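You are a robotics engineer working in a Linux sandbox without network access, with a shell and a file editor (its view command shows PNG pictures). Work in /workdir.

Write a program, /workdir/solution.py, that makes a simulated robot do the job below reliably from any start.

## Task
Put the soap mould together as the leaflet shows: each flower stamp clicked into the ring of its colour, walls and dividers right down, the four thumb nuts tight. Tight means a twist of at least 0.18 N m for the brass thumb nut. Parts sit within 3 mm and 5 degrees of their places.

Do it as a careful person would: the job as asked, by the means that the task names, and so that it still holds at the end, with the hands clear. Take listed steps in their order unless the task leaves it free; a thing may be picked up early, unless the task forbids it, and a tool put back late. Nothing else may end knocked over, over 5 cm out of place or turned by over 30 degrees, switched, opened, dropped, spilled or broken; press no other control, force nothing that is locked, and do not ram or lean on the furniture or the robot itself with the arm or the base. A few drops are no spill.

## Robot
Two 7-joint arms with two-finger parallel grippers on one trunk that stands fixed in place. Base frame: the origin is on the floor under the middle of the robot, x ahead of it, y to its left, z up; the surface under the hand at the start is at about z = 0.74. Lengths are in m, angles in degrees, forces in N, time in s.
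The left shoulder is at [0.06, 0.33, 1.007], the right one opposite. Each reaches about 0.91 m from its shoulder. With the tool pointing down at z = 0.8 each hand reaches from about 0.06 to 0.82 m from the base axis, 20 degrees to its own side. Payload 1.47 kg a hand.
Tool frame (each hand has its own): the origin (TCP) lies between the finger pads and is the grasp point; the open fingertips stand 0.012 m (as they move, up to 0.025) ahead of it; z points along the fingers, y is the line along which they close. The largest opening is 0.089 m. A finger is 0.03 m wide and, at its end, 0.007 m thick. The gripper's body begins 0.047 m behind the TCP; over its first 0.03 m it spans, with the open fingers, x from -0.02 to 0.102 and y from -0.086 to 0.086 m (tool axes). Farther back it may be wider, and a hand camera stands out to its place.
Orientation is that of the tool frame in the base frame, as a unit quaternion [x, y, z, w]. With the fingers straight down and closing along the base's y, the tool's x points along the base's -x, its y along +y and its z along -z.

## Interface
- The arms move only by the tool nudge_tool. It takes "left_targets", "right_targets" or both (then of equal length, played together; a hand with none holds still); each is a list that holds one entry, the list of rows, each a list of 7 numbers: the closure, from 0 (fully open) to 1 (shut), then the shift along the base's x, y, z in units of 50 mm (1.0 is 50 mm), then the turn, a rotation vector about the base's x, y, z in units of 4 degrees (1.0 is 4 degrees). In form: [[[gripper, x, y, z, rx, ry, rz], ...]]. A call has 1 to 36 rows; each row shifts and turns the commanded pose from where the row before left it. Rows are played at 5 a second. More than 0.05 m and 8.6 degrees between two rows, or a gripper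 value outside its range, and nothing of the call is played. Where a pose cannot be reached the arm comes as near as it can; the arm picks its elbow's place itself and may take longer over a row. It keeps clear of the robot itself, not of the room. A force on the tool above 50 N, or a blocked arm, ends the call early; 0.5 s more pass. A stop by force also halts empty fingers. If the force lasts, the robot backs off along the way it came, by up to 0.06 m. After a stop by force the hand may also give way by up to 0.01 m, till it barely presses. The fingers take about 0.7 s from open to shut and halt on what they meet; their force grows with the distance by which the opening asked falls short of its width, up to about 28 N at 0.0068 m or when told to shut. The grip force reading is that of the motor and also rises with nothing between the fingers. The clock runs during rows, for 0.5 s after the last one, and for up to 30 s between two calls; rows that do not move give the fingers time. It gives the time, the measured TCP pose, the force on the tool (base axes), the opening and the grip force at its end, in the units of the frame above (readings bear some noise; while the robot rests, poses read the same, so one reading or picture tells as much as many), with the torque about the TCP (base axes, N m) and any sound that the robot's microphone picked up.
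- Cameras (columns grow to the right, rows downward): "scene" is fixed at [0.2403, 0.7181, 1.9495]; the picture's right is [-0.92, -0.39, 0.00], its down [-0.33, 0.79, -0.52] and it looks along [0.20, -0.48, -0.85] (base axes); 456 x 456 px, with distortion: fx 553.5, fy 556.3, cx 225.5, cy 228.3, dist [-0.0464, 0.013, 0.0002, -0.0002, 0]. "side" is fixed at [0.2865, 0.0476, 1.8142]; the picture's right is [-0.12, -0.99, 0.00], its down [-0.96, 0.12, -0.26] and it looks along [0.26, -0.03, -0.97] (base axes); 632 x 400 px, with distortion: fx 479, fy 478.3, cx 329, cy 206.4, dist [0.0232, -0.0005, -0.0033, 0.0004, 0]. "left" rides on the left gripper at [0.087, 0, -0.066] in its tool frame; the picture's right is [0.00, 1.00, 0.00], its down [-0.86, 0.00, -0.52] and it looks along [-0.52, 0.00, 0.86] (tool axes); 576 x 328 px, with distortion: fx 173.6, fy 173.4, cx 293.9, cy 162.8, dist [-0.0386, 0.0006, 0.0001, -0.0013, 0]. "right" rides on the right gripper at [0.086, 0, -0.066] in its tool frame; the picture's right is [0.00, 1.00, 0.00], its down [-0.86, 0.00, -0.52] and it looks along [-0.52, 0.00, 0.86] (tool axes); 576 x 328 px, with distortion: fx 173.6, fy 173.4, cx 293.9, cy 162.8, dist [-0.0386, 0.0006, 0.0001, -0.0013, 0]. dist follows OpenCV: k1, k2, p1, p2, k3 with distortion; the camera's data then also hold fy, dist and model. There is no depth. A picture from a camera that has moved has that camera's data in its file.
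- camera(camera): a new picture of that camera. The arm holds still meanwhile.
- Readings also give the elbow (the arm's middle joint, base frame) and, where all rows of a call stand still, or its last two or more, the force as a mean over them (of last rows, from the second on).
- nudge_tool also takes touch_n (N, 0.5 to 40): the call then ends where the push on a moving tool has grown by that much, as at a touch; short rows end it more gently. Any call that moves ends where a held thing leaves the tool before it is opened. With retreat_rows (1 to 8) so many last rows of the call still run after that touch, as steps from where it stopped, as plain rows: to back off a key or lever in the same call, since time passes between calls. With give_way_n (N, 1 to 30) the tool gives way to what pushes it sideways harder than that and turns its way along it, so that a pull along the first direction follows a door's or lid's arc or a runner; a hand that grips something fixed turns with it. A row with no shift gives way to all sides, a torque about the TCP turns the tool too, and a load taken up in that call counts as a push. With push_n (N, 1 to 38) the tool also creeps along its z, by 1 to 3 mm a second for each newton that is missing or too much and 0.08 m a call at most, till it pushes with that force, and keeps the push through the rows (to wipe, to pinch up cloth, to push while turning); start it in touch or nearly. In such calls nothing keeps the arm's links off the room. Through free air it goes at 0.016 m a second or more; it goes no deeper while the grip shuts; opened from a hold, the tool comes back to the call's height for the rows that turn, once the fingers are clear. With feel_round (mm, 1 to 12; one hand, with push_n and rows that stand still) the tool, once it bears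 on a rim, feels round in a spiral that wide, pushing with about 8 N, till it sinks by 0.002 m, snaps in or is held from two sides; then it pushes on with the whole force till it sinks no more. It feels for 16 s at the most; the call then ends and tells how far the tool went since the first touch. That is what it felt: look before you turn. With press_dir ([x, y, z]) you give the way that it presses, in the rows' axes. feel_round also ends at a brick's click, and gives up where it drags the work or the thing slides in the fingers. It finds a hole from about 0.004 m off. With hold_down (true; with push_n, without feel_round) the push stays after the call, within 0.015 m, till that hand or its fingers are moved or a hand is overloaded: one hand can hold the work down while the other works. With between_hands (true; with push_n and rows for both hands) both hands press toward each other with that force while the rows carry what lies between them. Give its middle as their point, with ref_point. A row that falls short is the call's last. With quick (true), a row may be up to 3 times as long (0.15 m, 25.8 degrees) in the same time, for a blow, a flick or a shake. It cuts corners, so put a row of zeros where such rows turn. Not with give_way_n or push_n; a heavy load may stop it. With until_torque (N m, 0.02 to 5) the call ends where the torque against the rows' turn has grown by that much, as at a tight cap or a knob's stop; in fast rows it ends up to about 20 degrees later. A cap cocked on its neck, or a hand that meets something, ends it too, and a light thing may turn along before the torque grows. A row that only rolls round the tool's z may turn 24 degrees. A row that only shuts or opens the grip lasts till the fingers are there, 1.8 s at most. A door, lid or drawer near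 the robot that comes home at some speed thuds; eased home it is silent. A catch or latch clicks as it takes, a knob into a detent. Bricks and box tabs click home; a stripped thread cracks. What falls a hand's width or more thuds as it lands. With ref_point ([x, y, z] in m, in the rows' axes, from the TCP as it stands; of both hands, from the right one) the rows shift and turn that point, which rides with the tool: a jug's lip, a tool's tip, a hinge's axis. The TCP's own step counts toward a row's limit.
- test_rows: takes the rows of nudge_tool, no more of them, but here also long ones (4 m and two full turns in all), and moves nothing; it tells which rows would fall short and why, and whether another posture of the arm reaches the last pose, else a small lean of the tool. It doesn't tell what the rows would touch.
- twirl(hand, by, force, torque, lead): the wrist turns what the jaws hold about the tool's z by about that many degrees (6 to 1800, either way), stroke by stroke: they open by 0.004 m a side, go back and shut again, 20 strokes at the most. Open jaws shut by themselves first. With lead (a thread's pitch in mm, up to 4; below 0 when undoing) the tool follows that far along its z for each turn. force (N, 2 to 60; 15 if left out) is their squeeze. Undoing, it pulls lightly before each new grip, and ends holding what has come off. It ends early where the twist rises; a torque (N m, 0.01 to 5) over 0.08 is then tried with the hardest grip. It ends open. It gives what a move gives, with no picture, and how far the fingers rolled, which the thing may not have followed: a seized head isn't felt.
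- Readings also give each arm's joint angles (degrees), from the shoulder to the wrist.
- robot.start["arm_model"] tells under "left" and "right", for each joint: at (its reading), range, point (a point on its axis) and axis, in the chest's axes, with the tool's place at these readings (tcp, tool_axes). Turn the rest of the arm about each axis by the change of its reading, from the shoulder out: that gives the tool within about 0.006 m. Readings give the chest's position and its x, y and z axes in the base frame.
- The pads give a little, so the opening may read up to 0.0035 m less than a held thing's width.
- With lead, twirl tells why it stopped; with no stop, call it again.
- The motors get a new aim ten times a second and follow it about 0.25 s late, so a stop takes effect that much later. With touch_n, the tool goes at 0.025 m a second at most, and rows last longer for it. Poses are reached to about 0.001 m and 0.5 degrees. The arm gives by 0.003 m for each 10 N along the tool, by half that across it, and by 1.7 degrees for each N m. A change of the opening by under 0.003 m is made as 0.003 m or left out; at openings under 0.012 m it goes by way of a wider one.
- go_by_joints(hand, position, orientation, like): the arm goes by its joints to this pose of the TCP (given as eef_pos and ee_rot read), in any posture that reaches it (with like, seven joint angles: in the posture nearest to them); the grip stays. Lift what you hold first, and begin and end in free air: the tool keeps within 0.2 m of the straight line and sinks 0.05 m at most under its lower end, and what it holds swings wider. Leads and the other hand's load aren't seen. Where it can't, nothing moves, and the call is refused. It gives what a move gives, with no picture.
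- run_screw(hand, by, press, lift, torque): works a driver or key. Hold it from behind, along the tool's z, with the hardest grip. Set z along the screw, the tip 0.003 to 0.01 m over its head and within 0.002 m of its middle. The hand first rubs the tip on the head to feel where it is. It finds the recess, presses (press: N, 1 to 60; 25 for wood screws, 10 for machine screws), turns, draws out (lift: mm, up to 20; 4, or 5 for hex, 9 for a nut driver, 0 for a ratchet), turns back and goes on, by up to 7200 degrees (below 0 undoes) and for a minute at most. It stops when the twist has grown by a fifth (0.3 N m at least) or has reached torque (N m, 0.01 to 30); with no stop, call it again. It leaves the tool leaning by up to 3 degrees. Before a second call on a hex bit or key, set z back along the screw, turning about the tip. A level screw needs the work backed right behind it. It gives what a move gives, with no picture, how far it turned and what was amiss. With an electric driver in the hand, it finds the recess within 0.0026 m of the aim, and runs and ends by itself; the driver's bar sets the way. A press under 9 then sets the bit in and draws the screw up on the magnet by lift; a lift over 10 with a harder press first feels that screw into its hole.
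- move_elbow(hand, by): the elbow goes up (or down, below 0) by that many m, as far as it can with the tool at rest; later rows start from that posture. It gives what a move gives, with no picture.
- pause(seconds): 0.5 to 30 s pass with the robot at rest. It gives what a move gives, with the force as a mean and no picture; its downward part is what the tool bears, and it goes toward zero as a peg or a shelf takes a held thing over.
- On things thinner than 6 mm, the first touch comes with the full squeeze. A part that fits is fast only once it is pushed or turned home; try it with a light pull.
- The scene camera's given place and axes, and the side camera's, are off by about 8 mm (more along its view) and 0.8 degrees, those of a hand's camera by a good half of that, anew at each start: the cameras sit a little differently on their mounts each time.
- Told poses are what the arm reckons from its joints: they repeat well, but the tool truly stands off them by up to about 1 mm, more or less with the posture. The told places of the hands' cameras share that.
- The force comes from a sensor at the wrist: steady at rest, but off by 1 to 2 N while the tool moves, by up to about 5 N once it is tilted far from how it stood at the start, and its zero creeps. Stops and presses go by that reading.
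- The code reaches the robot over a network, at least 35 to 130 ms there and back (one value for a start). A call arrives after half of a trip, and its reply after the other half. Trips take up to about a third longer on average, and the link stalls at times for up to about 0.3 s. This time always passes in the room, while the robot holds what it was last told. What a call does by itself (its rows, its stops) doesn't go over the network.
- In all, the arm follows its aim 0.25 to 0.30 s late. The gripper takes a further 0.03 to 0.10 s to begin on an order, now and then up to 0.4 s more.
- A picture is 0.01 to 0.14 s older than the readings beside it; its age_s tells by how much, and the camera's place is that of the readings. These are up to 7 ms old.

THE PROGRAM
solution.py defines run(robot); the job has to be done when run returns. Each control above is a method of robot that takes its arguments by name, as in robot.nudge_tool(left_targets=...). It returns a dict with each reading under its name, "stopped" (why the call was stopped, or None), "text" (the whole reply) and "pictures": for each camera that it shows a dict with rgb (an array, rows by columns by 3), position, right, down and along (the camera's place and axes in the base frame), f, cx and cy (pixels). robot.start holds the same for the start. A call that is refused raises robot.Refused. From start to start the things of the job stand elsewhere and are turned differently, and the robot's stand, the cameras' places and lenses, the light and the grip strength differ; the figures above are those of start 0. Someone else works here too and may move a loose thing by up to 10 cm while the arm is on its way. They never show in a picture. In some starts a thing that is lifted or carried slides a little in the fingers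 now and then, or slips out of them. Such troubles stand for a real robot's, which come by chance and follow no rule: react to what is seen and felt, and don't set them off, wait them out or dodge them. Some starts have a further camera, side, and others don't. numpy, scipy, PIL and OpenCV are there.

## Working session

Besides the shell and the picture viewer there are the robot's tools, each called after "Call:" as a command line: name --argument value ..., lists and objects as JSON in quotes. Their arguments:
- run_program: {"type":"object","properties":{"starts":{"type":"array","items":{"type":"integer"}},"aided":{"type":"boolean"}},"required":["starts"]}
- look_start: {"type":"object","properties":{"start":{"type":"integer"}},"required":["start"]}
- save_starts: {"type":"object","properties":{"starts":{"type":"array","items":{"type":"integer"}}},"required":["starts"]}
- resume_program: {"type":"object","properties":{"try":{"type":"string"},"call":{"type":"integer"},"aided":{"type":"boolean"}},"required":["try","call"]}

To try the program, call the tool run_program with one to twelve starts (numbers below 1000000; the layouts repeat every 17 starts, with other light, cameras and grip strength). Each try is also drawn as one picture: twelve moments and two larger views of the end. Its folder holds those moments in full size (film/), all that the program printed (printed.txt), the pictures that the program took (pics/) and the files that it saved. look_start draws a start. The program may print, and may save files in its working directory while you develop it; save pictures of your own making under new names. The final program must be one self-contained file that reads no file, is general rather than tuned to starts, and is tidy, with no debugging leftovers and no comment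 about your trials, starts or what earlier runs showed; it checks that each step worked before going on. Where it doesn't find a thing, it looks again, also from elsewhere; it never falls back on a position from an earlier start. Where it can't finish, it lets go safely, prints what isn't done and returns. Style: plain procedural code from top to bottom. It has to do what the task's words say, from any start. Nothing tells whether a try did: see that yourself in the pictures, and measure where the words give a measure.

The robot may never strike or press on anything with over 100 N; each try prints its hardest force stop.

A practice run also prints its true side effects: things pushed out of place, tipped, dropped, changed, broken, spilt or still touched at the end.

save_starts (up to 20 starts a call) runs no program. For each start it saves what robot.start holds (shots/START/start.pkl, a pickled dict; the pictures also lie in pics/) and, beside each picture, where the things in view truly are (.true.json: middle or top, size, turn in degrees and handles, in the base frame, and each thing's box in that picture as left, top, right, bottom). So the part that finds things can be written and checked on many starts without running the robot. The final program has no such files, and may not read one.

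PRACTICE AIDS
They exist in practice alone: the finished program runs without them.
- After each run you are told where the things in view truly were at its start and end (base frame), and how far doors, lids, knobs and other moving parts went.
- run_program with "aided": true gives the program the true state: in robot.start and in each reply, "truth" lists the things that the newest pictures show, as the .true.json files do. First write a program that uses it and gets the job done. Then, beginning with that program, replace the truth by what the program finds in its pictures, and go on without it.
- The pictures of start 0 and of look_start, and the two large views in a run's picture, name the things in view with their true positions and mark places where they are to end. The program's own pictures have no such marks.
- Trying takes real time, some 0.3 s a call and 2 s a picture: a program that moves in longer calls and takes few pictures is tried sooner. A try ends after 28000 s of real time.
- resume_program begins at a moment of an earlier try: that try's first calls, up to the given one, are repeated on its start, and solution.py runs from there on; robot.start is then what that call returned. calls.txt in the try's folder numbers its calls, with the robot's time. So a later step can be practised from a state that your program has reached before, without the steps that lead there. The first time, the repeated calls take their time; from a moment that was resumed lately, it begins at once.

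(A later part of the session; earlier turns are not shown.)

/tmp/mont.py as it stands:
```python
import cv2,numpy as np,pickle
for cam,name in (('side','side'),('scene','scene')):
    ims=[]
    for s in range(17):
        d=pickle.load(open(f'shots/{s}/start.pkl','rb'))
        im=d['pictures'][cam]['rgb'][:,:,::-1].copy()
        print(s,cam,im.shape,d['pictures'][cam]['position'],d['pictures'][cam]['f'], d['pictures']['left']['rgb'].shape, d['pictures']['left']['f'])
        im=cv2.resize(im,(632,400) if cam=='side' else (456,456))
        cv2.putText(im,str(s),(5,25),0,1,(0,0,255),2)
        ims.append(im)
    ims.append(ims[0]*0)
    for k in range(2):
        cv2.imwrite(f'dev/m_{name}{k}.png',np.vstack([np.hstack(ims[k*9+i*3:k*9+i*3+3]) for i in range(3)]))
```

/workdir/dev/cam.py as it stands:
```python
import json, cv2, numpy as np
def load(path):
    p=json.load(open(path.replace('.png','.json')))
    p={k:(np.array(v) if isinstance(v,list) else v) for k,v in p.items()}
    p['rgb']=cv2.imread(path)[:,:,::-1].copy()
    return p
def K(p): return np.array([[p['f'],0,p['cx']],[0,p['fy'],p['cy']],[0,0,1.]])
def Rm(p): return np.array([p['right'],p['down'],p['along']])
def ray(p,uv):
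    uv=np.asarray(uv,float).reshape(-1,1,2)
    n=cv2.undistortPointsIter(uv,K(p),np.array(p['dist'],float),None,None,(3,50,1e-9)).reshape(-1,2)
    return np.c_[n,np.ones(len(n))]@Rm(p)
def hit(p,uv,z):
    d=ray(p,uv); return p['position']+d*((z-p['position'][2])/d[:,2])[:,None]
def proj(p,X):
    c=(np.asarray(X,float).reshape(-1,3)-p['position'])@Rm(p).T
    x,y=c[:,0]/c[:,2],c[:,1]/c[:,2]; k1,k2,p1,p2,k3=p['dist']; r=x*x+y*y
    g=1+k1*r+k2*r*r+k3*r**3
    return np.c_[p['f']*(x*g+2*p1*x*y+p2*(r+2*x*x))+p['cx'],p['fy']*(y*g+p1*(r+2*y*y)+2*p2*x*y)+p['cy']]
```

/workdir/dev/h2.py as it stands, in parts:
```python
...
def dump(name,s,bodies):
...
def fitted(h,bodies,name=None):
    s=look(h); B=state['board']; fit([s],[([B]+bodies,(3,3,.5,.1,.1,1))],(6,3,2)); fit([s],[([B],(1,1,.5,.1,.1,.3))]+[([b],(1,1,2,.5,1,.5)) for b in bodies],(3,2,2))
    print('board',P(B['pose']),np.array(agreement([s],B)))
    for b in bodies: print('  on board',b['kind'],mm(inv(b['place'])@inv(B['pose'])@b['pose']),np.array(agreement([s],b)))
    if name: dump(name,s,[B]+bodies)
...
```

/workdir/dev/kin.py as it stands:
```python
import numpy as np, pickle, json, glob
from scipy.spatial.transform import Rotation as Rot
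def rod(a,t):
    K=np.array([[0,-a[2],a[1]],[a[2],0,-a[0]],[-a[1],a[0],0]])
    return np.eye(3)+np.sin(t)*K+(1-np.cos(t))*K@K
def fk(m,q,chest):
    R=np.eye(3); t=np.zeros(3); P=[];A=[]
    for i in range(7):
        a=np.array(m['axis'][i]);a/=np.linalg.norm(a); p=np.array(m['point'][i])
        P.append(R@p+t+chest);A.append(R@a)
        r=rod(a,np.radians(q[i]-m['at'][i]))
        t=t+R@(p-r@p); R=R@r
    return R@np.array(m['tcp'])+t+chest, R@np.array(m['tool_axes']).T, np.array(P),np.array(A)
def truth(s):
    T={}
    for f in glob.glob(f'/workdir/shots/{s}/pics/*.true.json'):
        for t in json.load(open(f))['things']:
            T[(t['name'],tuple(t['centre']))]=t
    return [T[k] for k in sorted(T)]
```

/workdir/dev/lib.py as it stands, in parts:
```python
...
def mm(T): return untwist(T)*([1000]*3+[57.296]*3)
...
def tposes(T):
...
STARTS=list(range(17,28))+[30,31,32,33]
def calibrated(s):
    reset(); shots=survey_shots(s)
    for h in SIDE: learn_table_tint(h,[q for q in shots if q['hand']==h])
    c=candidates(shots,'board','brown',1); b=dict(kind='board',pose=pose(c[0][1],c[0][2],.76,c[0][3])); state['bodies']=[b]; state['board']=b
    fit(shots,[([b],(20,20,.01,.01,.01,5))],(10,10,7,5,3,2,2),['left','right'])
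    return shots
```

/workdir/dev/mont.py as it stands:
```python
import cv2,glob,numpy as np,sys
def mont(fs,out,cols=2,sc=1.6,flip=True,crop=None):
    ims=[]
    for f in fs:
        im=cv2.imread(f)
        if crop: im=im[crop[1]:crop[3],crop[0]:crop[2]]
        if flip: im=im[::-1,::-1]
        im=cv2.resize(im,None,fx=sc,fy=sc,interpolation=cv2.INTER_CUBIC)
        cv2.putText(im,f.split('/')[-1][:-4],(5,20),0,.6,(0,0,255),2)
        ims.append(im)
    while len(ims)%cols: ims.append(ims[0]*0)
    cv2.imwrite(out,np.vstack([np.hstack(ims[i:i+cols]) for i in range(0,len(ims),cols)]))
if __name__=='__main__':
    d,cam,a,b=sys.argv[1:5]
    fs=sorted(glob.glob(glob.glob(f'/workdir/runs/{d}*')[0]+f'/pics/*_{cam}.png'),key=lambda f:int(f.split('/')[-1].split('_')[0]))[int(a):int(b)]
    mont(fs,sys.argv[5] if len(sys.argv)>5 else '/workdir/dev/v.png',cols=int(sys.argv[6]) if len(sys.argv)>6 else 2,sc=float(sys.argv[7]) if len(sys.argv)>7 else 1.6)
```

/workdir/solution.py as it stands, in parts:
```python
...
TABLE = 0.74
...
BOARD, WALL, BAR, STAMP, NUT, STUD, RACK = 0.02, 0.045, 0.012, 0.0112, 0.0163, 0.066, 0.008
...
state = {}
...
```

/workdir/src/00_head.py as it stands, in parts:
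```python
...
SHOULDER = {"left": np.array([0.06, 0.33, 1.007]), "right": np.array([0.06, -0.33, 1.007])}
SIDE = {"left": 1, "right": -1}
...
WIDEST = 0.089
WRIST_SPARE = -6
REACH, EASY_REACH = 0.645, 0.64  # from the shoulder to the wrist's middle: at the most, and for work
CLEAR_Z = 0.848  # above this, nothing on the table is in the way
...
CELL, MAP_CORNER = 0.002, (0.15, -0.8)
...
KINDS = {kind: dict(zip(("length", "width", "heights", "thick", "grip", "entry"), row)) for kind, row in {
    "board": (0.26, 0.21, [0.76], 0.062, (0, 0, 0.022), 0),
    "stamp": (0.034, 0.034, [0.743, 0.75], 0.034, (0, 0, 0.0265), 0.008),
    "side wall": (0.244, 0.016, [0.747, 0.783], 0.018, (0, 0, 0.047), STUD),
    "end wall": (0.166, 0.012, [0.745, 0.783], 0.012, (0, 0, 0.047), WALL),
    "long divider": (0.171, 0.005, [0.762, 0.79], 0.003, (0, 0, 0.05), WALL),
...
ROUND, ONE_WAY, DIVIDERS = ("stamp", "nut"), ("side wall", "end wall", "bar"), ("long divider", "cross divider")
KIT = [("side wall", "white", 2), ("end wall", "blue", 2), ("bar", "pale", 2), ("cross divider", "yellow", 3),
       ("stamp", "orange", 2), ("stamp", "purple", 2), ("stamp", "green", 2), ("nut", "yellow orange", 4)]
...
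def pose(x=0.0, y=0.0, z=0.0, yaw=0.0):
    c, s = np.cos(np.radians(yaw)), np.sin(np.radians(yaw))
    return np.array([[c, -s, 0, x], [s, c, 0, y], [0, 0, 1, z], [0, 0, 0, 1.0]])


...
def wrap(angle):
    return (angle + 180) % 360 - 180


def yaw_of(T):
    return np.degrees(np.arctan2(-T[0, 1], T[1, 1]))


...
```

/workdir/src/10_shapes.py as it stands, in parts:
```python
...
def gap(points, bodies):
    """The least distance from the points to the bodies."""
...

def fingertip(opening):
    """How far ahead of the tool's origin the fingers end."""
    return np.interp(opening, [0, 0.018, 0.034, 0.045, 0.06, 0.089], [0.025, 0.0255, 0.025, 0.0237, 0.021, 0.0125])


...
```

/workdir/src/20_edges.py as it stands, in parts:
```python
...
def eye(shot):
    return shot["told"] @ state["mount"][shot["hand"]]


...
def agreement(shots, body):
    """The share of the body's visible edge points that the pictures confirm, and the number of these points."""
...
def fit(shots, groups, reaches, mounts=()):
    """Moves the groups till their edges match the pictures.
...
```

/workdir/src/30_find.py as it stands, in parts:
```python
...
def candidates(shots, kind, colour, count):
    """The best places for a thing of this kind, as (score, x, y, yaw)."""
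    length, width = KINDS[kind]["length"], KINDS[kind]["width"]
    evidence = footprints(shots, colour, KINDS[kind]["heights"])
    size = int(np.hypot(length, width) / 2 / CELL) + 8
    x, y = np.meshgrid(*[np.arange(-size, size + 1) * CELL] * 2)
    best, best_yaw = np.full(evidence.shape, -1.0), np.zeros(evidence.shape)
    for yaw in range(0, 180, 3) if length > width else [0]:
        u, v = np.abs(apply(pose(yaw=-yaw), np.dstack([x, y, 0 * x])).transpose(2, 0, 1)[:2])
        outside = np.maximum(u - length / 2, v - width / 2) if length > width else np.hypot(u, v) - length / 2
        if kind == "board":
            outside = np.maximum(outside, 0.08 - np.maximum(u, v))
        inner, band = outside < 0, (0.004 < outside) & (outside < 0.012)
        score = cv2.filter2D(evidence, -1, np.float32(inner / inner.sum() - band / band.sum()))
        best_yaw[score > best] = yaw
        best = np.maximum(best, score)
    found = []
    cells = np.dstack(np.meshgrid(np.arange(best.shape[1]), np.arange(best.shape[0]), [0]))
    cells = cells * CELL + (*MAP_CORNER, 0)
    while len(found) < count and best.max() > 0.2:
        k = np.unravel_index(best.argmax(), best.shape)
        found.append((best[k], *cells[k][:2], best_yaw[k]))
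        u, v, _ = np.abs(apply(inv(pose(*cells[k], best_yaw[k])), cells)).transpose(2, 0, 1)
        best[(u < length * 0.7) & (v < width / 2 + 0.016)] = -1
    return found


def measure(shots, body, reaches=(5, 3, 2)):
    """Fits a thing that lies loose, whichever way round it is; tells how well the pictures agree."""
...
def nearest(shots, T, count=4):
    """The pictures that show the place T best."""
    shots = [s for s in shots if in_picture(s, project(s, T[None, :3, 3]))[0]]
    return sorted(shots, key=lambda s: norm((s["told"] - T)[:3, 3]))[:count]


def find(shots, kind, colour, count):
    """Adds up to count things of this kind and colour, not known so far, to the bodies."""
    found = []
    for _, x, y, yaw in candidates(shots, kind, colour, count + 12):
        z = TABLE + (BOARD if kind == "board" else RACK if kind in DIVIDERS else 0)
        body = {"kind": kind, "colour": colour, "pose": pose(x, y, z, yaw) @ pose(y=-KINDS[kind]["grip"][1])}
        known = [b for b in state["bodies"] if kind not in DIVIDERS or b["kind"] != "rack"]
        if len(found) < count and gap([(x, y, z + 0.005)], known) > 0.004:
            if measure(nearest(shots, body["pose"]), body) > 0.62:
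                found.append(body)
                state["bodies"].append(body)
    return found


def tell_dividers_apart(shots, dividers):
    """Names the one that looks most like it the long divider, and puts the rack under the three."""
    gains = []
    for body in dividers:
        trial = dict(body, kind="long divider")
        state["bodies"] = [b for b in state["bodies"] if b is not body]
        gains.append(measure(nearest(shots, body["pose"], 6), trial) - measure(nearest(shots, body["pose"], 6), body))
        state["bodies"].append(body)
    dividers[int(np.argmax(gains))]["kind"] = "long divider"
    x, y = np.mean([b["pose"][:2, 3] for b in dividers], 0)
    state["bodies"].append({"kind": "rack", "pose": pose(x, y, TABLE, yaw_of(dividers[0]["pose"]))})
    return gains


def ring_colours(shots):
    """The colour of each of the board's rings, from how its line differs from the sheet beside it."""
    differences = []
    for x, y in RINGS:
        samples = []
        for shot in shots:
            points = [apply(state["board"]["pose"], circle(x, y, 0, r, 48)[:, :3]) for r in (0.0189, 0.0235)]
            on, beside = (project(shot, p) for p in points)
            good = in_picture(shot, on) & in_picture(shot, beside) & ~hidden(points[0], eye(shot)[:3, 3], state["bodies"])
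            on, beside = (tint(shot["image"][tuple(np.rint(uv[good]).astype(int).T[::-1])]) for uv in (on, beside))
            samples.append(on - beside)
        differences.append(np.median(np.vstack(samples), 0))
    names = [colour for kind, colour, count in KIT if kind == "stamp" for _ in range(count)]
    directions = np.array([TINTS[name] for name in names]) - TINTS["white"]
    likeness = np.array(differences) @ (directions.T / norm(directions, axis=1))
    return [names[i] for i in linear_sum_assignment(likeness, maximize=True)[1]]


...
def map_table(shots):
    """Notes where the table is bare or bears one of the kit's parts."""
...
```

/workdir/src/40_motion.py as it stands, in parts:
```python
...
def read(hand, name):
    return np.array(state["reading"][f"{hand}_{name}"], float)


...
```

View /workdir/dev/v.png

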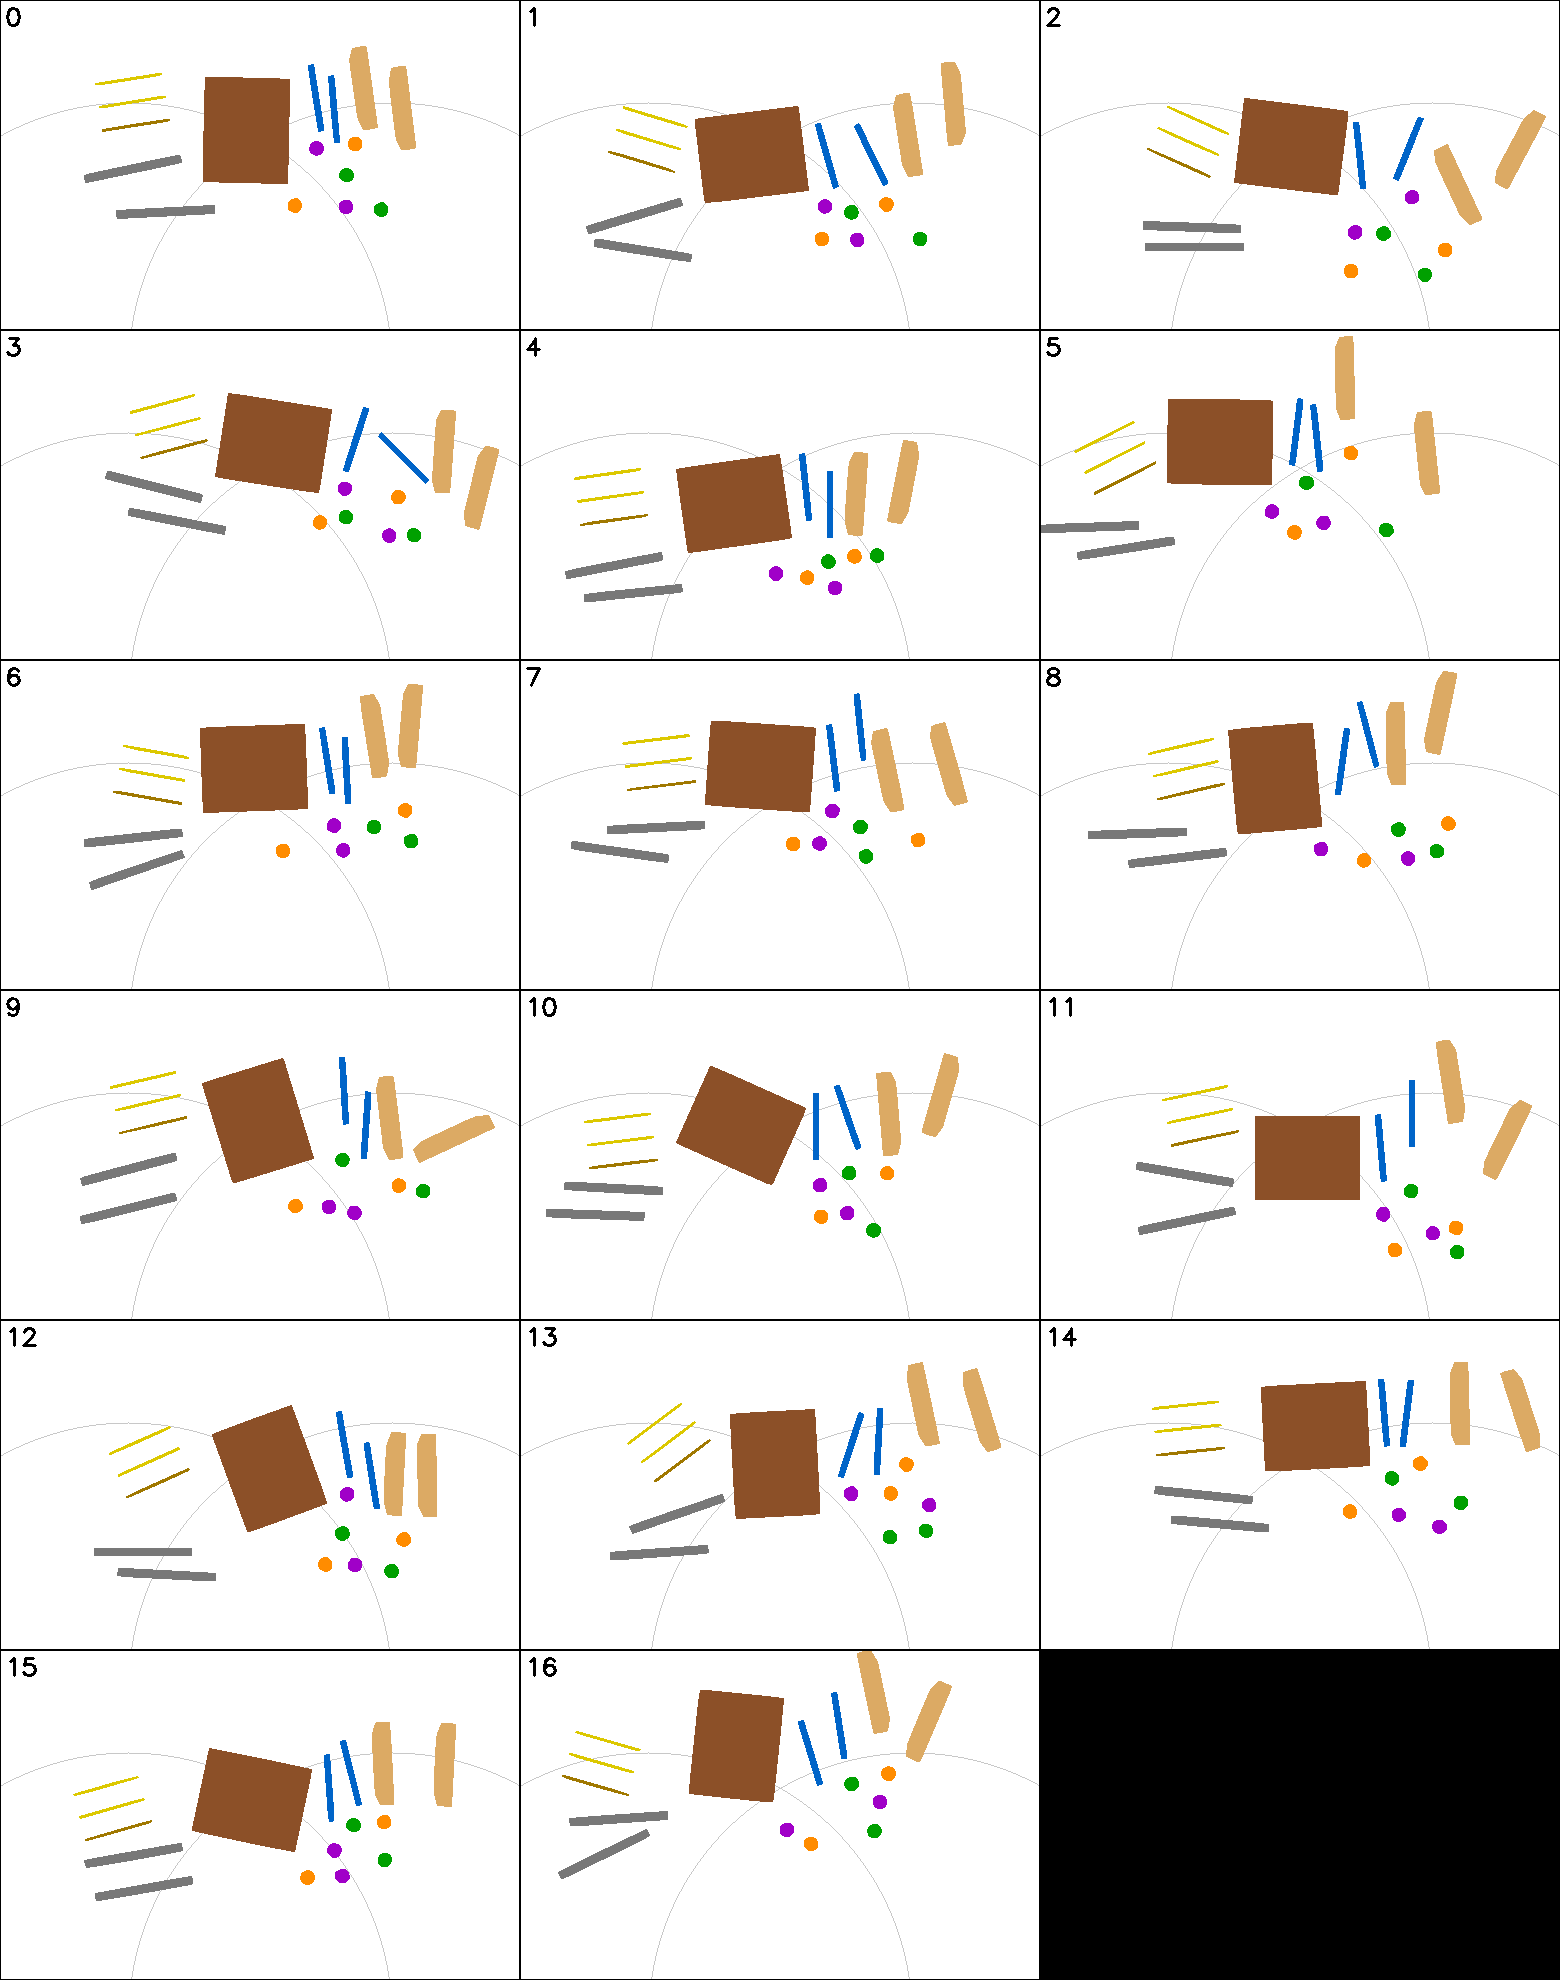

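```bash
cd /workdir/dev && ls ../shots/*/pics/*side.png | wc -l; python3 - <<'E'
from mont import *
fs=[f'/workdir/shots/{s}/pics/000_side.png' for s in range(17)]
import os
fs=[f for f in fs if os.path.exists(f)]; print(fs)
ims=[cv2.resize(cv2.imread(f),(632,400)) for f in fs[:6]]
cv2.imwrite('v.png',np.vstack([np.hstack(ims[i:i+2]) for i in range(0,6,2)]))
E
```

```text
17
['/workdir/shots/0/pics/000_side.png', '/workdir/shots/1/pics/000_side.png', '/workdir/shots/2/pics/000_side.png', '/workdir/shots/3/pics/000_side.png', '/workdir/shots/4/pics/000_side.png', '/workdir/shots/5/pics/000_side.png', '/workdir/shots/6/pics/000_side.png', '/workdir/shots/7/pics/000_side.png', '/workdir/shots/8/pics/000_side.png', '/workdir/shots/9/pics/000_side.png', '/workdir/shots/10/pics/000_side.png', '/workdir/shots/11/pics/000_side.png', '/workdir/shots/12/pics/000_side.png', '/workdir/shots/13/pics/000_side.png', '/workdir/shots/14/pics/000_side.png', '/workdir/shots/15/pics/000_side.png', '/workdir/shots/16/pics/000_side.png']
```

View /workdir/dev/v.png

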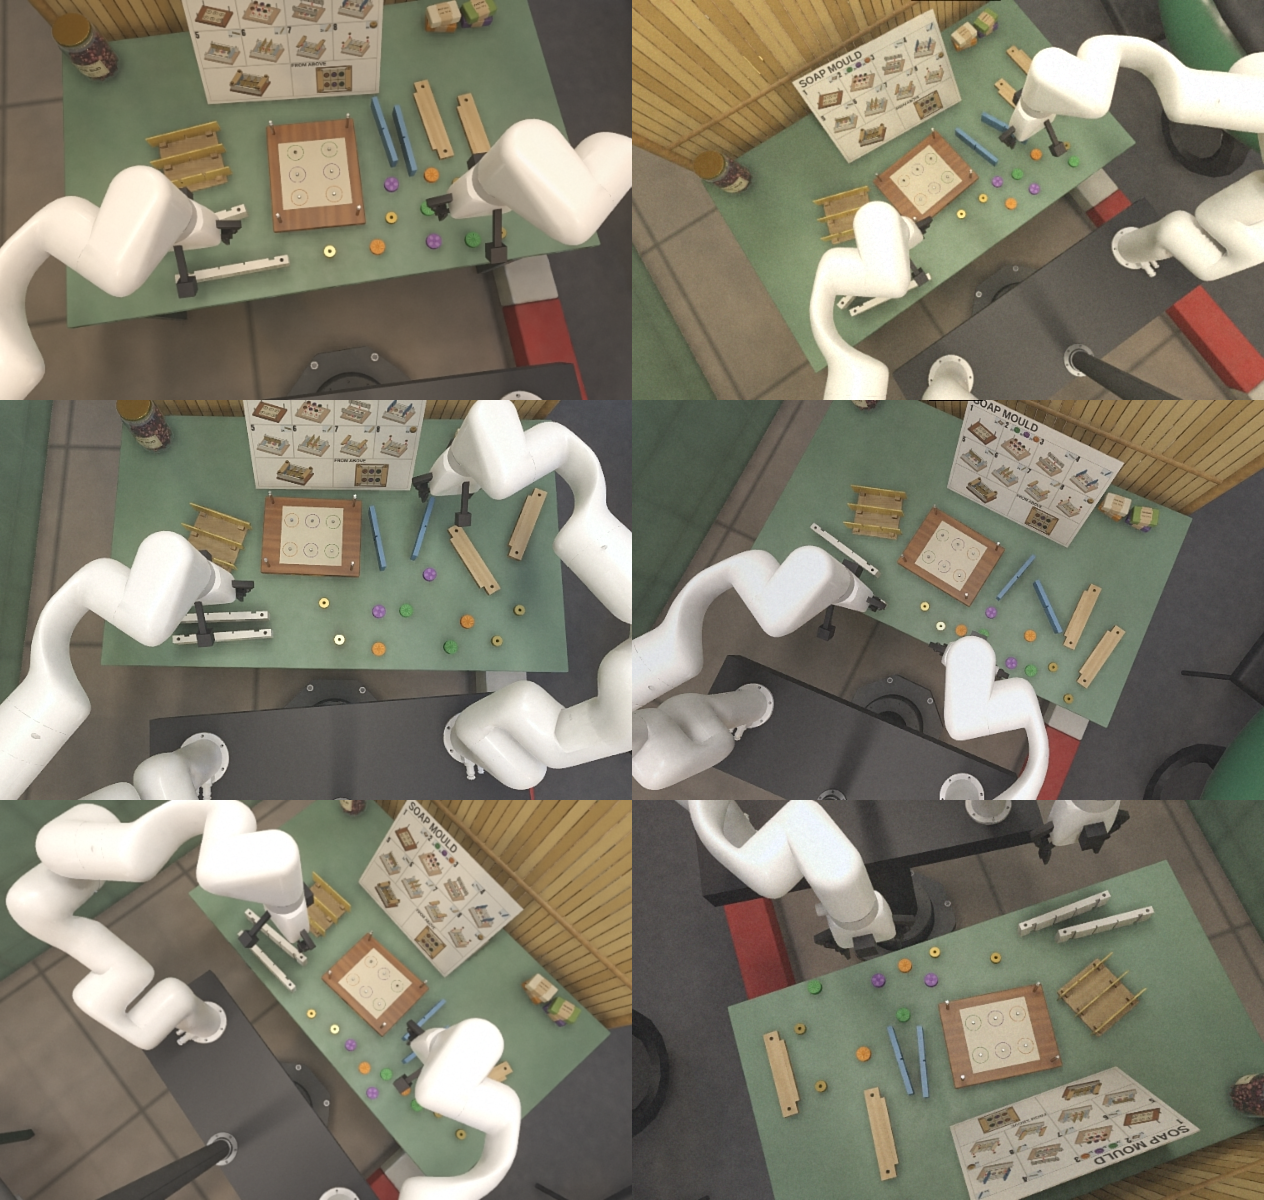

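```bash
cd /workdir/dev && python3 - <<'E'
from cam import *
from scipy.optimize import least_squares
for s,bl,br,tl,tr in ((1,(217,163),(329,101),(162,82),(301,9)),(4,(361,79),(447,175),(406,2),(523,108))):
    p=load(f'/workdir/shots/{s}/pics/000_side.png')
    a,b=hit(p,[bl,br],.745); u=(b-a)/np.linalg.norm(b-a); n=np.cross([0,0,1],u)
    f=lambda v: (proj(p,[q+v[0]*(np.cos(v[1])*np.array([0,0,1])+np.sin(v[1])*n) for q in(a,b)])-[tl,tr]).ravel()
    r=least_squares(f,[.3,.3]); print(s,a,b,np.linalg.norm(b-a),r.x[0],np.degrees(r.x[1]),r.fun)
E
```

```text
1 [0.76428048 0.24229592 0.745     ] [ 0.74257349 -0.16946876  0.745     ] 0.41233644773067407 0.29924185986452617 29.150793741212645 [-1.62180585  0.50416604 -0.31901404  0.66534926]
4 [0.71980897 0.41969154 0.745     ] [ 0.72724822 -0.0026205   0.745     ] 0.42237755813964667 0.2840111870176487 29.924631816154193 [ 3.7071521  -3.68685634 -2.69224721  4.38592679]
```

```bash
cd /workdir/dev && cat > t_f2.py <<'E'
from lib import *
for s in [int(a) for a in sys.argv[1:]] or STARTS:
    shots=calibrated(s); T=tposes(truth(s%17)); b=state['board']
    print(s,'board',np.array(agreement(shots,b)),[mm(inv(P)@b['pose'])[[0,1,5]] for k,n,P in T if k=='board'],*[mm(m) for m in state['mount'].values()])
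    for kind,col,n in KIT:
        out=[]
        for sc,x,y,yaw in candidates(shots,kind,col,n+2):
            z = TABLE + (RACK if kind in DIVIDERS else 0)
            body = {"kind": kind, "colour": col, "pose": pose(x, y, z, yaw) @ pose(y=-KINDS[kind]["grip"][1])}
            a=measure(nearest(shots,body['pose']),body)
            e=min([norm((P-body['pose'])[:2,3]) for k,nn,P in T if k==kind or k in DIVIDERS and kind in DIVIDERS]+[.99])
            out.append('%.2f/%.2f/%s'%(sc,a,'%.0f'%(e*1000) if e<.03 else '(%.2f,%.2f)'%(x,y)))
        print('   ',kind,col,*out)
E
python3 t_f2.py 17 19 20 23 30 33
```

```text
17 board [   0.86 6012.  ] [array([-0.01, -0.9 , -0.26])] [ 3.6  -1.59 -4.9  -0.    0.23 -0.3 ] [ 4.68  2.49 13.84  0.05  0.25 -0.41]
    side wall white 0.91/0.93/1 0.86/0.94/1 0.44/0.39/(0.69,-0.59) 0.43/0.39/(0.98,0.27)
    end wall blue 0.82/0.70/1 0.81/0.86/1 0.22/0.36/(0.59,-0.19) 0.21/0.26/(0.61,-0.16)
    bar pale 0.89/0.77/6 0.86/0.98/7 0.44/0.29/(0.70,0.28) 0.37/0.20/(0.77,0.32)
    cross divider yellow 0.51/0.53/2 0.47/0.84/2 0.47/0.72/1
    stamp orange 0.66/0.84/0 0.63/0.99/1 0.36/0.47/(1.01,-0.36)
    stamp purple 0.89/0.72/2 0.87/0.65/3
    stamp green 0.96/0.68/1 0.95/0.96/2 0.44/0.07/(0.67,-0.80) 0.37/0.25/(0.24,-0.80)
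    nut yellow orange 0.92/0.34/(0.46,-0.09) 0.90/0.31/(0.62,-0.24) 0.80/0.35/(1.00,-0.35) 0.75/0.98/(0.46,0.02) 0.72/0.98/(0.46,-0.37) 0.60/0.93/(0.59,-0.29)
19 board [   0.88 5775.  ] [array([   0.23,    0.31, -179.77])] [ 2.9  -1.98 -7.69 -0.38 -0.1   0.14] [ 1.82 -0.55  3.41 -0.32  0.39 -0.15]
    side wall white 0.69/0.88/1 0.69/0.83/1 0.48/0.27/(0.75,0.04) 0.46/0.42/(0.71,-0.66)
    end wall blue 0.97/0.95/1 0.92/0.99/1 0.26/0.48/(0.70,-0.14) 0.25/0.46/(0.71,-0.32)
    bar pale 0.88/0.97/5 0.80/0.99/6 0.50/0.35/(1.01,-0.34) 0.43/0.32/(1.04,0.20)
    cross divider yellow 0.53/0.62/0 0.50/0.61/4 0.45/0.29/(0.98,-0.71) 0.45/0.63/1 0.44/0.33/(1.05,-0.31)
    stamp orange 0.73/0.98/1 0.64/1.00/1 0.25/0.38/(0.82,-0.45)
    stamp purple 0.90/0.71/2 0.89/0.83/0
    stamp green 0.96/0.90/1 0.95/0.99/1 0.27/0.00/(0.15,-0.80)
    nut yellow orange 0.93/0.38/(0.35,-0.36) 0.89/0.53/(0.30,-0.13) 0.73/0.99/(0.43,0.00) 0.70/0.91/(0.33,-0.03) 0.58/0.23/(1.05,0.37) 0.53/0.45/(0.82,-0.45)
20 board [   0.87 5775.  ] [array([-0.46, -0.58, -0.34])] [-3.05  2.16  5.97 -0.14  0.23 -0.21] [ 1.92  3.51 -0.34  0.19  0.15  0.3 ]
    side wall white 0.93/0.93/1 0.92/0.95/1 0.44/0.55/(0.73,-0.67) 0.40/0.43/(0.71,0.54)
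    end wall blue 0.96/0.96/1 0.95/0.96/1 0.28/0.33/(0.74,-0.28) 0.27/0.50/(0.59,-0.20)
    bar pale 0.83/0.94/6 0.76/0.98/6 0.47/0.43/(0.71,0.22) 0.38/0.33/(0.78,0.23)
    cross divider yellow 0.61/0.68/1 0.55/0.79/1 0.46/0.84/0
    stamp orange 0.66/0.93/1 0.64/1.00/0 0.20/0.48/(1.01,-0.47)
    stamp purple 0.89/0.53/1 0.88/0.64/1 0.20/0.47/(1.01,-0.56)
    stamp green 0.95/0.93/1 0.95/0.87/0 0.20/0.33/(0.36,-0.80)
    nut yellow orange 0.92/0.52/(0.50,-0.15) 0.91/0.56/(0.56,-0.35) 0.79/1.00/(0.52,-0.02) 0.63/0.97/(0.48,-0.09) 0.60/0.91/(0.43,-0.51) 0.59/0.97/(0.50,-0.44)
23 board [   0.85 5638.  ] [array([  -0.21,   -0.91, -179.95])] [-1.97 -4.59 -2.75 -0.14  0.14  0.04] [ 2.78 -2.97  2.22 -0.08  0.03 -0.1 ]
    side wall white 0.92/0.89/1 0.90/0.88/1 0.48/0.49/(0.73,-0.58) 0.47/0.15/(0.82,-0.68)
    end wall blue 0.91/0.99/2 0.90/0.94/0 0.29/0.64/(1.00,-0.56) 0.28/0.00/(0.93,-0.70)
    bar pale 0.89/0.84/7 0.84/0.97/4 0.41/0.29/(0.66,0.28) 0.35/0.38/(0.72,0.24)
    cross divider yellow 0.50/0.55/2 0.50/0.58/2 0.45/0.76/0
    stamp orange 0.63/0.98/2 0.57/0.96/1
    stamp purple 0.90/0.59/0 0.89/0.66/1
    stamp green 0.97/0.85/3 0.96/0.99/2 0.60/0.04/(0.71,-0.80) 0.41/0.01/(0.67,-0.80)
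    nut yellow orange 0.93/0.52/(0.60,-0.36) 0.92/0.45/(0.50,-0.06) 0.77/0.98/(0.52,0.01) 0.74/0.98/(0.53,0.06) 0.63/0.97/(0.66,-0.39) 0.53/0.31/(1.05,-0.32)
30 board [   0.84 5758.  ] [array([-0.76,  0.9 , -0.11])] [ 0.99 -4.05  4.58 -0.4  -0.61  0.16] [ 5.   -3.34 -5.43 -0.33  0.18  0.11]
    side wall white 0.91/0.84/1 0.54/0.66/(0.86,-0.60) 0.53/0.89/1 0.50/0.31/(0.78,0.01)
    end wall blue 0.93/0.97/1 0.92/0.95/1 0.24/0.44/(0.79,-0.25) 0.24/0.32/(0.55,-0.14)
    bar pale 0.86/0.96/5 0.86/0.93/4 0.47/0.23/(1.03,-0.44) 0.42/0.25/(0.64,0.26)
    cross divider yellow 0.61/0.69/0 0.52/0.63/2 0.38/0.67/1
    stamp orange 0.72/0.81/2 0.72/0.99/2 0.24/0.45/(0.99,-0.37)
    stamp purple 0.88/0.66/2 0.87/0.69/4 0.40/0.59/(0.99,-0.46)
    stamp green 0.94/0.96/3 0.94/0.97/3
    nut yellow orange 0.93/0.33/(0.54,-0.28) 0.92/0.39/(0.62,-0.31) 0.80/0.98/(0.60,-0.38) 0.74/0.98/(0.41,0.05) 0.71/0.98/(0.42,-0.04) 0.68/0.00/(0.98,-0.37)
33 board [   0.64 4086.  ] [array([-0.39,  1.99,  0.4 ])] [ 4.3   0.03  0.46 -0.22 -0.27 -0.35] [23.6   2.12  6.88  0.31 -2.02 -0.23]
    side wall white 0.92/0.97/1 0.81/0.90/1 0.48/0.20/(0.69,-0.50) 0.40/0.43/(0.42,0.20)
    end wall blue 0.75/0.49/5 0.68/0.60/2 0.25/0.25/(0.91,-0.14) 0.21/0.39/(0.83,-0.04)
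    bar pale 0.73/0.63/14 0.66/0.39/11 0.57/0.31/(1.05,0.37) 0.44/0.29/(0.66,0.45)
    cross divider yellow 0.80/0.76/2 0.58/0.62/3 0.52/0.88/2 0.20/0.24/(0.73,0.56)
    stamp orange 0.74/0.67/4 0.55/0.54/1
    stamp purple 0.78/0.53/3 0.78/0.60/5
    stamp green 0.88/0.65/1 0.82/0.58/3 0.35/0.04/(0.81,-0.78) 0.23/0.08/(0.74,-0.75)
    nut yellow orange 0.87/0.27/(0.67,-0.27) 0.78/1.00/(0.51,0.17) 0.77/0.35/(0.49,-0.08) 0.75/0.95/(0.52,0.07) 0.74/0.48/(0.63,-0.39) 0.39/0.55/(0.54,-0.33)
```

```bash
cd /workdir && grep -h -i -B3 -A2 "snap" runs/01[1-4]*/printed.txt | cut -c1-200 | head -60; cat runs/016_start11/printed.txt | cut -c1-330 | head -40; python3 - <<'E'
import pickle
s=pickle.load(open('/workdir/shots/0/start.pkl','rb')); print(s['arm_model']['left']['range'], s.keys())
E
```

```text
t99  +3 (596.4 -73.8 786.7 y90.08) aim- [ 0.2   0.21  2.9  -0.16 -0.    0.  ] F [-0.2 -0.5  4.9] M [-0.05  0.07  0.01] o33.6 g 28.4 | 
t101  +3 (596.5 -73.7 786.6 y90.08) aim- [ 0.31  0.33  5.8  -0.16 -0.    0.  ] F [-2.9 -2.2 10.1] M [-0.08  0.09  0.01] o33.6 g 27.8 | 
t103  +3 (596.5 -73.6 786.5 y90.08) aim- [ 0.41  0.34  8.7  -0.16 -0.    0.  ] F [-5.8 -4.  15.5] M [-0.08  0.15  0.01] o33.6 g 27.6 | 
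t104  +3 (596.1 -73.9 785.2 y90.00) aim- [ 0.11 -0.06 10.4  -0.16 -0.   -0.08] F [-8.4 -5.4 19. ] M [-0.13  0.19 -0.03] o33.6 g 27.6 | heard: snap
Traceback (most recent call last):
--
t103  press 12 (596.5 -72.4 787.7 y90.00) aim- [ 0.72  0.61  5.48 -0.   -0.    0.  ] F [-2.8 -2.5  9.9] M [-0.07  0.09  0.01] o33.6 g 28.1 | 
t104  press 18 (596.5 -72.3 787.6 y90.00) aim- [ 1.2   1.04  8.62 -0.16  0.    0.  ] F [-5.5 -4.1 15.3] M [-0.11  0.14  0.  ] o33.6 g 27.8 | 
t105  press 24 (596.5 -72.4 787.4 y90.00) aim- [ 1.74  1.88 11.9  -0.24  0.08  0.  ] F [-6.1 -3.7 19.4] M [-0.14  0.18  0.01] o33.6 g 27.8 | 
t106  press 30 (596.0 -72.4 785.0 y89.84) aim- [ 2.32  2.3  13.73 -0.32  0.16 -0.16] F [-6.7 -4.1 21.5] M [-0.15  0.18 -0.04] o33.6 g 27.2 | heard: snap
t107  relax (596.0 -72.4 785.0 y89.84) aim- [ 0.    0.    0.   -0.08  0.08  0.  ] F [-0.1  0.   0.2] M [-0.04 -0.01 -0.03] o33.6 g 27.2 | 
t110 up (595.7 -71.7 825.0 y89.84) aim- [ 0.7 -0.3 -0.  -0.  -0.   0. ] F [ 0.   0.1 -0.3] M [-0.01  0.    0.  ] o46.3 g 0.2 | 
--
t136  press 6 (516.2 -71.8 787.4 y90.16) aim- [ 0.28 -0.02  1.22 -0.08 -0.08 -0.16] F [-0.3 -2.8  1.8] M [-0.09  0.02  0.  ] o33.6 g 28.3 | 
t137  press 12 (516.4 -71.8 787.3 y90.32) aim- [ 0.71  0.23  5.2  -0.16 -0.    0.  ] F [-3.1 -3.7  8.2] M [-0.11  0.06  0.  ] o33.6 g 27.9 | 
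t138  press 18 (516.5 -71.8 787.1 y90.32) aim- [ 1.28  0.8   8.92 -0.24  0.08  0.  ] F [-4.9 -5.8 15.9] M [-0.13  0.13  0.  ] o33.6 g 27.9 | 
t139  press 24 (516.2 -72.1 785.6 y90.40) aim- [ 1.85  1.24 10.65 -0.24  0.08  0.08] F [-5.4 -5.7 19.4] M [-0.14  0.17  0.03] o33.6 g 27.1 | heard: snap
t140  relax (516.2 -72.1 785.6 y90.41) aim- [ 0.    0.    0.    0.08  0.08 -0.  ] F [ 1.  -2.  -1.8] M [-0.03  0.03  0.01] o33.6 g 27.7 | 
t143 up (515.8 -70.6 826.1 y90.32) aim- [ 1.5  -0.39  0.5  -0.    0.   -0.08] F [-0.3  0.2 -0.2] M [-0.03 -0.05  0.  ] o45.6 g 0.0 | 
--
  in hand [ 0.42  0.11  0.02  0.01  0.02 -0.  ] [ 1. 11.] others [ 0.3  -0.14 -0.38  0.04  0.03 -0.13][  0.9 342. ]
goal (510.7 39.1 787.9 y90.65)
t271 touch (510.8 39.1 793.4 y90.65) aim- [ 0. -0.  0.  0. -0. -0.] F [ 0.2 -0.3 -0.1] M [-0.05 -0.04  0.01] o34.0 g 28.4 | stopped in row 4 (right hand): TOUCH
t279  feel (510.6 36.6 785.7 y90.65) aim- [ 0.  0.  0.  0. -0. -0.] F [-0.9 -0.4  0.8] M [-0.1   0.03  0.  ] o34.0 g 28.0 | the right tool went since the first touch: [-0.0019, -0.0014, -0.0032] / hea
['stopped', 'text', 't', 'the right tool went since the first touch', 'chest position', 'chest axes', 'heard', 'stopped in row 10 (right hand)', 'pictures']
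t280  after (510.6 36.6 785.7 y90.65) aim- [-0.   -0.   -1.    0.08 -0.08 -0.  ] F [-2.4 -1.1 -1.8] M [-0.04  0.07 -0.01] o34.0 g 28.4 | 
  pick fit [ 0.43  0.21  0.14 -0.    0.    0.  ] [ 1. 41.]
t677   at grip (480.6 -372.5 769.9 y179.77) aim- [ 0.33  0.07  0.76  0.11 -0.34 -0.23] F [-0.2  0.1 -0.1] M [-0.02 -0.04  0.01] o49.1 g 0.1 | 
t678   shut (480.5 -372.5 769.8 y179.77) aim- [ 0.43  0.07  0.66  0.11 -0.34 -0.23] F [-0.2 -0.1 -0.2] M [ 0.   -0.05  0.01] o26.7 g 28.2 | 
t680   lifted (481.6 -373.5 839.8 y179.77) aim- [-0.67 -0.93  0.66  0.11 -0.34 -0.23] F [ 0.1  0.  -0.6] M [-0.02 -0.01  0.  ] o26.7 g 27.6 | 
  in hand [-0.11  0.11  0.37 -0.07 -0.25  0.  ] [ 1. 27.] others [ 1.19 -0.18  0.59 -0.38  0.29 -0.02][ 0.95 64.  ]
  err [ 0.39 -2.04  4.11 -0.07 -0.59  0.  ]
  in hand [ 0.27  0.31 -0.   -0.1   0.15  0.  ] [ 1. 28.] others [ 0.06 -0.23  0.01 -0.04  0.02  0.05][ 0.91 57.  ]
  err [-0.17  0.1   0.1  -0.29  0.02 -0.  ]
goal (465.5 90.7 861.4 y179.88)
t697 down (466.3 90.4 856.9 y179.77) F [ 2.2  1.1 -1.2] M [ 0.01 -0.14  0.01] o26.5 stopped in row 6 (right hand): TOUCH
t699  +2 (466.4 90.4 856.0 y179.77) F [2.4 0.8 1.2] M [-0.01 -0.13  0.01] o26.5 
t726 twirl (465.8 90.6 854.4 y179.89) F [-0.2  0.1 -0.4] M [-0.02 -0.04  0.  ] o40.5 fingers rolled: 360.0 / strokes: 4
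{'stopped': None, 't': 726.3, 'fingers rolled': 360.0, 'strokes': 4}
t788 twirl (465.3 91.1 849.7 y39.15) F [-0.2  0.1  0. ] M [-0.03 -0.05  0.  ] o39.6 fingers rolled: 1040.0 / strokes: 7
{'stopped': None, 't': 787.7, 'fingers rolled': 1040.0, 'strokes': 7}
t848 twirl (465.2 90.7 845.8 y38.28) F [ 0.1  0.2 -0.1] M [-0.03 -0.01  0.  ] o40.5 fingers rolled: 900.0 / strokes: 6
{'stopped': None, 't': 848.1, 'fingers rolled': 900.0, 'strokes': 6}
t868 twirl (465.2 90.6 846.1 y-149.26) F [ 0.  -0.2 -0.3] M [ 0.03 -0.03  0.01] o39.6 fingers rolled: 1.0 / strokes: 2 / stopped: the twist at the wrist rose to the torque asked for
{'stopped': 'the twist at the wrist rose to the torque asked for', 't': 868.3, 'fingers rolled': 1.0, 'strokes': 2}
board (554.6 -16.3 760.7 y90.72) [ 0.97 70.  ]
  on board nut [-0.11 -0.03 -9.32 -0.05 -0.12 -0.02] [ 0.95 41.  ]
  pick fit [0.35 0.78 0.01 0.   0.   0.  ] [ 1. 41.]
t877   at grip (392.8 -118.9 768.4 y-179.77) aim- [-0.08  0.26 -0.61  0.34 -0.23  0.23] F [-0.1  0.2 -0.3] M [-0.03 -0.05  0.01] o49.6 g 0.2 | 
t878   shut (392.9 -118.9 768.5 y-179.77) aim- [-0.18  0.26 -0.51  0.34 -0.34  0.23] F [-0.4  0.6 -0.1] M [-0.09 -0.08  0.  ] o26.0 g 27.3 | 
t880   lifted (392.4 -119.2 838.7 y-179.77) aim- [ 0.32 -0.04 -0.31  0.34 -0.23  0.23] F [-0.1  0.1 -1. ] M [-0.02 -0.04  0.01] o26.0 g 27.5 | 
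t884 TRAVEL FAIL (621.2 76.6 959.8 y-179.54) aim- [ 0.  0. -0.  0. -0.  0.] F [-0.2  0.  -0.8] M [-0.02 -0.05  0.  ] o26.0 g 27.5 | right hand out of reach, approached as far as the arm can: row 14 (row 14: the arm is stretched; short by 0.025 m and 0.0 degrees)
Traceback (most recent call last):
  File "solution.py", line 637, in run
    travel(h,raised(tgt(),.008)@inv(b['held']),.96)
    ~~~~~~^^^^^^^^^^^^^^^^^^^^^^^^^^^^^^^^^^^^^^^^^
  File "solution.py", line 556, in travel
    if r['stopped'] or norm((tool(hand)-goal)[:3,3])>.005: say('TRAVEL FAIL',hand); raise Trouble('travel')
                                                                                    ^^^^^^^^^^^^^^^^^^^^^^^
<run_path>.Trouble: travel
[[-175.0, 175.0], [-116.0, 118.0], [-175.0, 175.0], [-3.0, 181.0], [-175.0, 175.0], [-95.0, 178.0], [-175.0, 175.0]] dict_keys(['stopped', 'text', 't', 'left_eef_pos', 'left_ee_rot', 'left_wrist_force', 'left_moment', 'left_opening', 'left_finger_force', 'left_joint angles', 'left_elbow', 'right_eef_pos', 'right_ee_rot', 'right_wrist_force', 'right_moment', 'right_opening', 'right_finger_force', 'right_joint angles', 'right_elbow', 'chest position', 'chest axes', 'pictures', 'arm_model'])
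```

```bash
cd /workdir && python3 - <<'E'
import re
p='src/30_find.py'; s=open(p).read()
a=s.index('def find(shots'); b=s.index('def ring_colours')
s=s[:a]+'''def find(shots, kind, colour, count):
    """Adds up to count loose parts of this kind and colour to the bodies: the likeliest by colour and by edges."""
    found, z = [], TABLE + RACK * (kind in DIVIDERS)
    known = [b for b in state["bodies"] if kind not in DIVIDERS or b["kind"] != "rack"]
    for score, x, y, yaw in candidates(shots, kind, colour, count + 8 if count else 0):
        part = {"kind": kind, "colour": colour, "pose": pose(x, y, z, yaw) @ pose(y=-KINDS[kind]["grip"][1])}
        if gap([(x, y, z + 0.005)], known) > 0.004:
            found.append((score + measure(nearest(shots, part["pose"]), part), part))
    found = [part for merit, part in sorted(found, key=lambda pair: -pair[0])[:count] if merit > 1]
    state["bodies"] += found
    return found


def tell_dividers_apart(shots, dividers):
    """Names the one that looks most like it the long divider, and puts the rack under the three."""
    gains = []
    for part in dividers:
        forget(part)
        views = nearest(shots, part["pose"], 6)
        gains.append(measure(views, dict(part, kind="long divider")) - measure(views, part))
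        state["bodies"].append(part)
    dividers[int(np.argmax(gains))]["kind"] = "long divider"
    x, y = np.mean([part["pose"][:2, 3] for part in dividers], 0)
    state["bodies"] = [b for b in state["bodies"] if b["kind"] != "rack"]
    state["bodies"].append({"kind": "rack", "pose": pose(x, y, TABLE, yaw_of(dividers[0]["pose"]))})


def calibrate(hand, shots):
    """Finds how this hand's camera sits on its mount, from its pictures of the board."""
    results = []
    for shift in np.vstack([np.zeros(3), np.eye(3), -np.eye(3)]) * 0.008:
        state["mount"][hand], board = pose(*shift), dict(state["board"])
        fit(shots, [([board], (10, 10, 0.01, 0.01, 0.01, 3))], (10, 10, 7, 5, 3, 2, 2), [hand])
        results.append((agreement(shots, board)[0], state["mount"][hand], board["pose"]))
        if results[-1][0] > 0.8:
            break
    share, state["mount"][hand], state["board"]["pose"] = max(results, key=lambda result: result[0])
    return share


'''+s[b:]
s=s.replace('''    cells = cells * CELL + (*MAP_CORNER, 0)
''','''    cells = cells * CELL + (*MAP_CORNER, 0)
    best[np.min([norm((cells - shoulder)[..., :2], axis=2) for shoulder in SHOULDER.values()], 0) > 0.88] = -1
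''')
open(p,'w').write(s)

p='src/10_shapes.py'; s=open(p).read()
s=s.replace('''def fingertip(opening)''','''def forget(body):
    state["bodies"] = [b for b in state["bodies"] if b is not body]


def loose():
    """The parts that are still to be fitted."""
    return [b for b in state["bodies"] if b["kind"] not in ("board", "rack") and "place" not in b]


def mould():
    """The board and the parts that are fitted to it."""
    return [state["board"]] + [b for b in state["bodies"] if "place" in b]


def set_mould(T):
    motion = T @ inv(state["board"]["pose"])
    for body in mould():
        body["pose"] = motion @ body["pose"]


def fingertip(opening)''')
open(p,'w').write(s)
p='src/00_head.py'; s=open(p).read()
s=s.replace('WRIST_SPARE = -6\n','')
open(p,'w').write(s)
E
cat > dev/t_plan.py <<'E'
from lib import *
for s in [int(a) for a in sys.argv[1:]] or STARTS:
    t0=time.time(); shots=calibrated(s); state['busy']='left'; T=tposes(truth(s%17)); msg=''
    msg+=' cal %.2f %.2f'%tuple(calibrate(h,[q for q in shots if q['hand']==h]) for h in SIDE)
    for kind,col,n in KIT:
        f=find(shots,kind,col,n)
        if len(f)<n: msg+=' MISSING %s %s'%(kind,col)
        if kind=='cross divider' and len(f)==3: tell_dividers_apart(shots,f)
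    for b in state['bodies']:
        if b['kind'] in('nut','rack'): continue
        e=min([(norm((P-b['pose'])[:2,3]),wrap(yaw_of(P)-yaw_of(b['pose']))) for k,nn,P in T if k==b['kind']])
        if e[0]>.008 or (b['kind'] in ONE_WAY[:2] and abs(e[1])>3): msg+=' OFF %s %.0f %.0f'%(b['kind'],e[0]*1000,e[1])
    map_table(shots); msg+=' '+''.join(c[0] for c in ring_colours(shots))
    pickle.dump({k:v for k,v in state.items()},open(f'/tmp/world{s%17}.pkl','wb'))
    print(s,s%17,msg,'t%.0f'%(time.time()-t0),flush=True)
E
cd dev; export OMP_NUM_THREADS=1 OPENBLAS_NUM_THREADS=1; (python3 t_plan.py 17 18 19 20 21 22 23 24 & python3 t_plan.py 25 26 27 30 31 32 33; wait)
```

```text
25 8  cal 0.87 0.90 ggppoo t15
17 0  cal 0.92 0.94 ooppgg t16
26 9  cal 0.89 0.90 ggppoo t15
18 1  cal 0.90 0.94 ggppoo t19
27 10  cal 0.86 0.93 OFF end wall 1 180 ggppoo t17
19 2  cal 0.91 0.93 ggppoo t18
30 13  cal 0.90 0.91 ooppgg t19
20 3  cal 0.90 0.87 ooppgg t19
31 14  cal 0.90 0.87 ggppoo t17
21 4  cal 0.87 0.95 ggppoo t18
32 15  cal 0.84 0.85 MISSING cross divider yellow ooppgg t18
22 5  cal 0.88 0.82 ggppoo t19
33 16  cal 0.87 0.90 ooppgg t19
23 6  cal 0.91 0.91 MISSING cross divider yellow OFF cross divider 57 180 ggppoo t18
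24 7  cal 0.91 0.91 ggppoo t19
```

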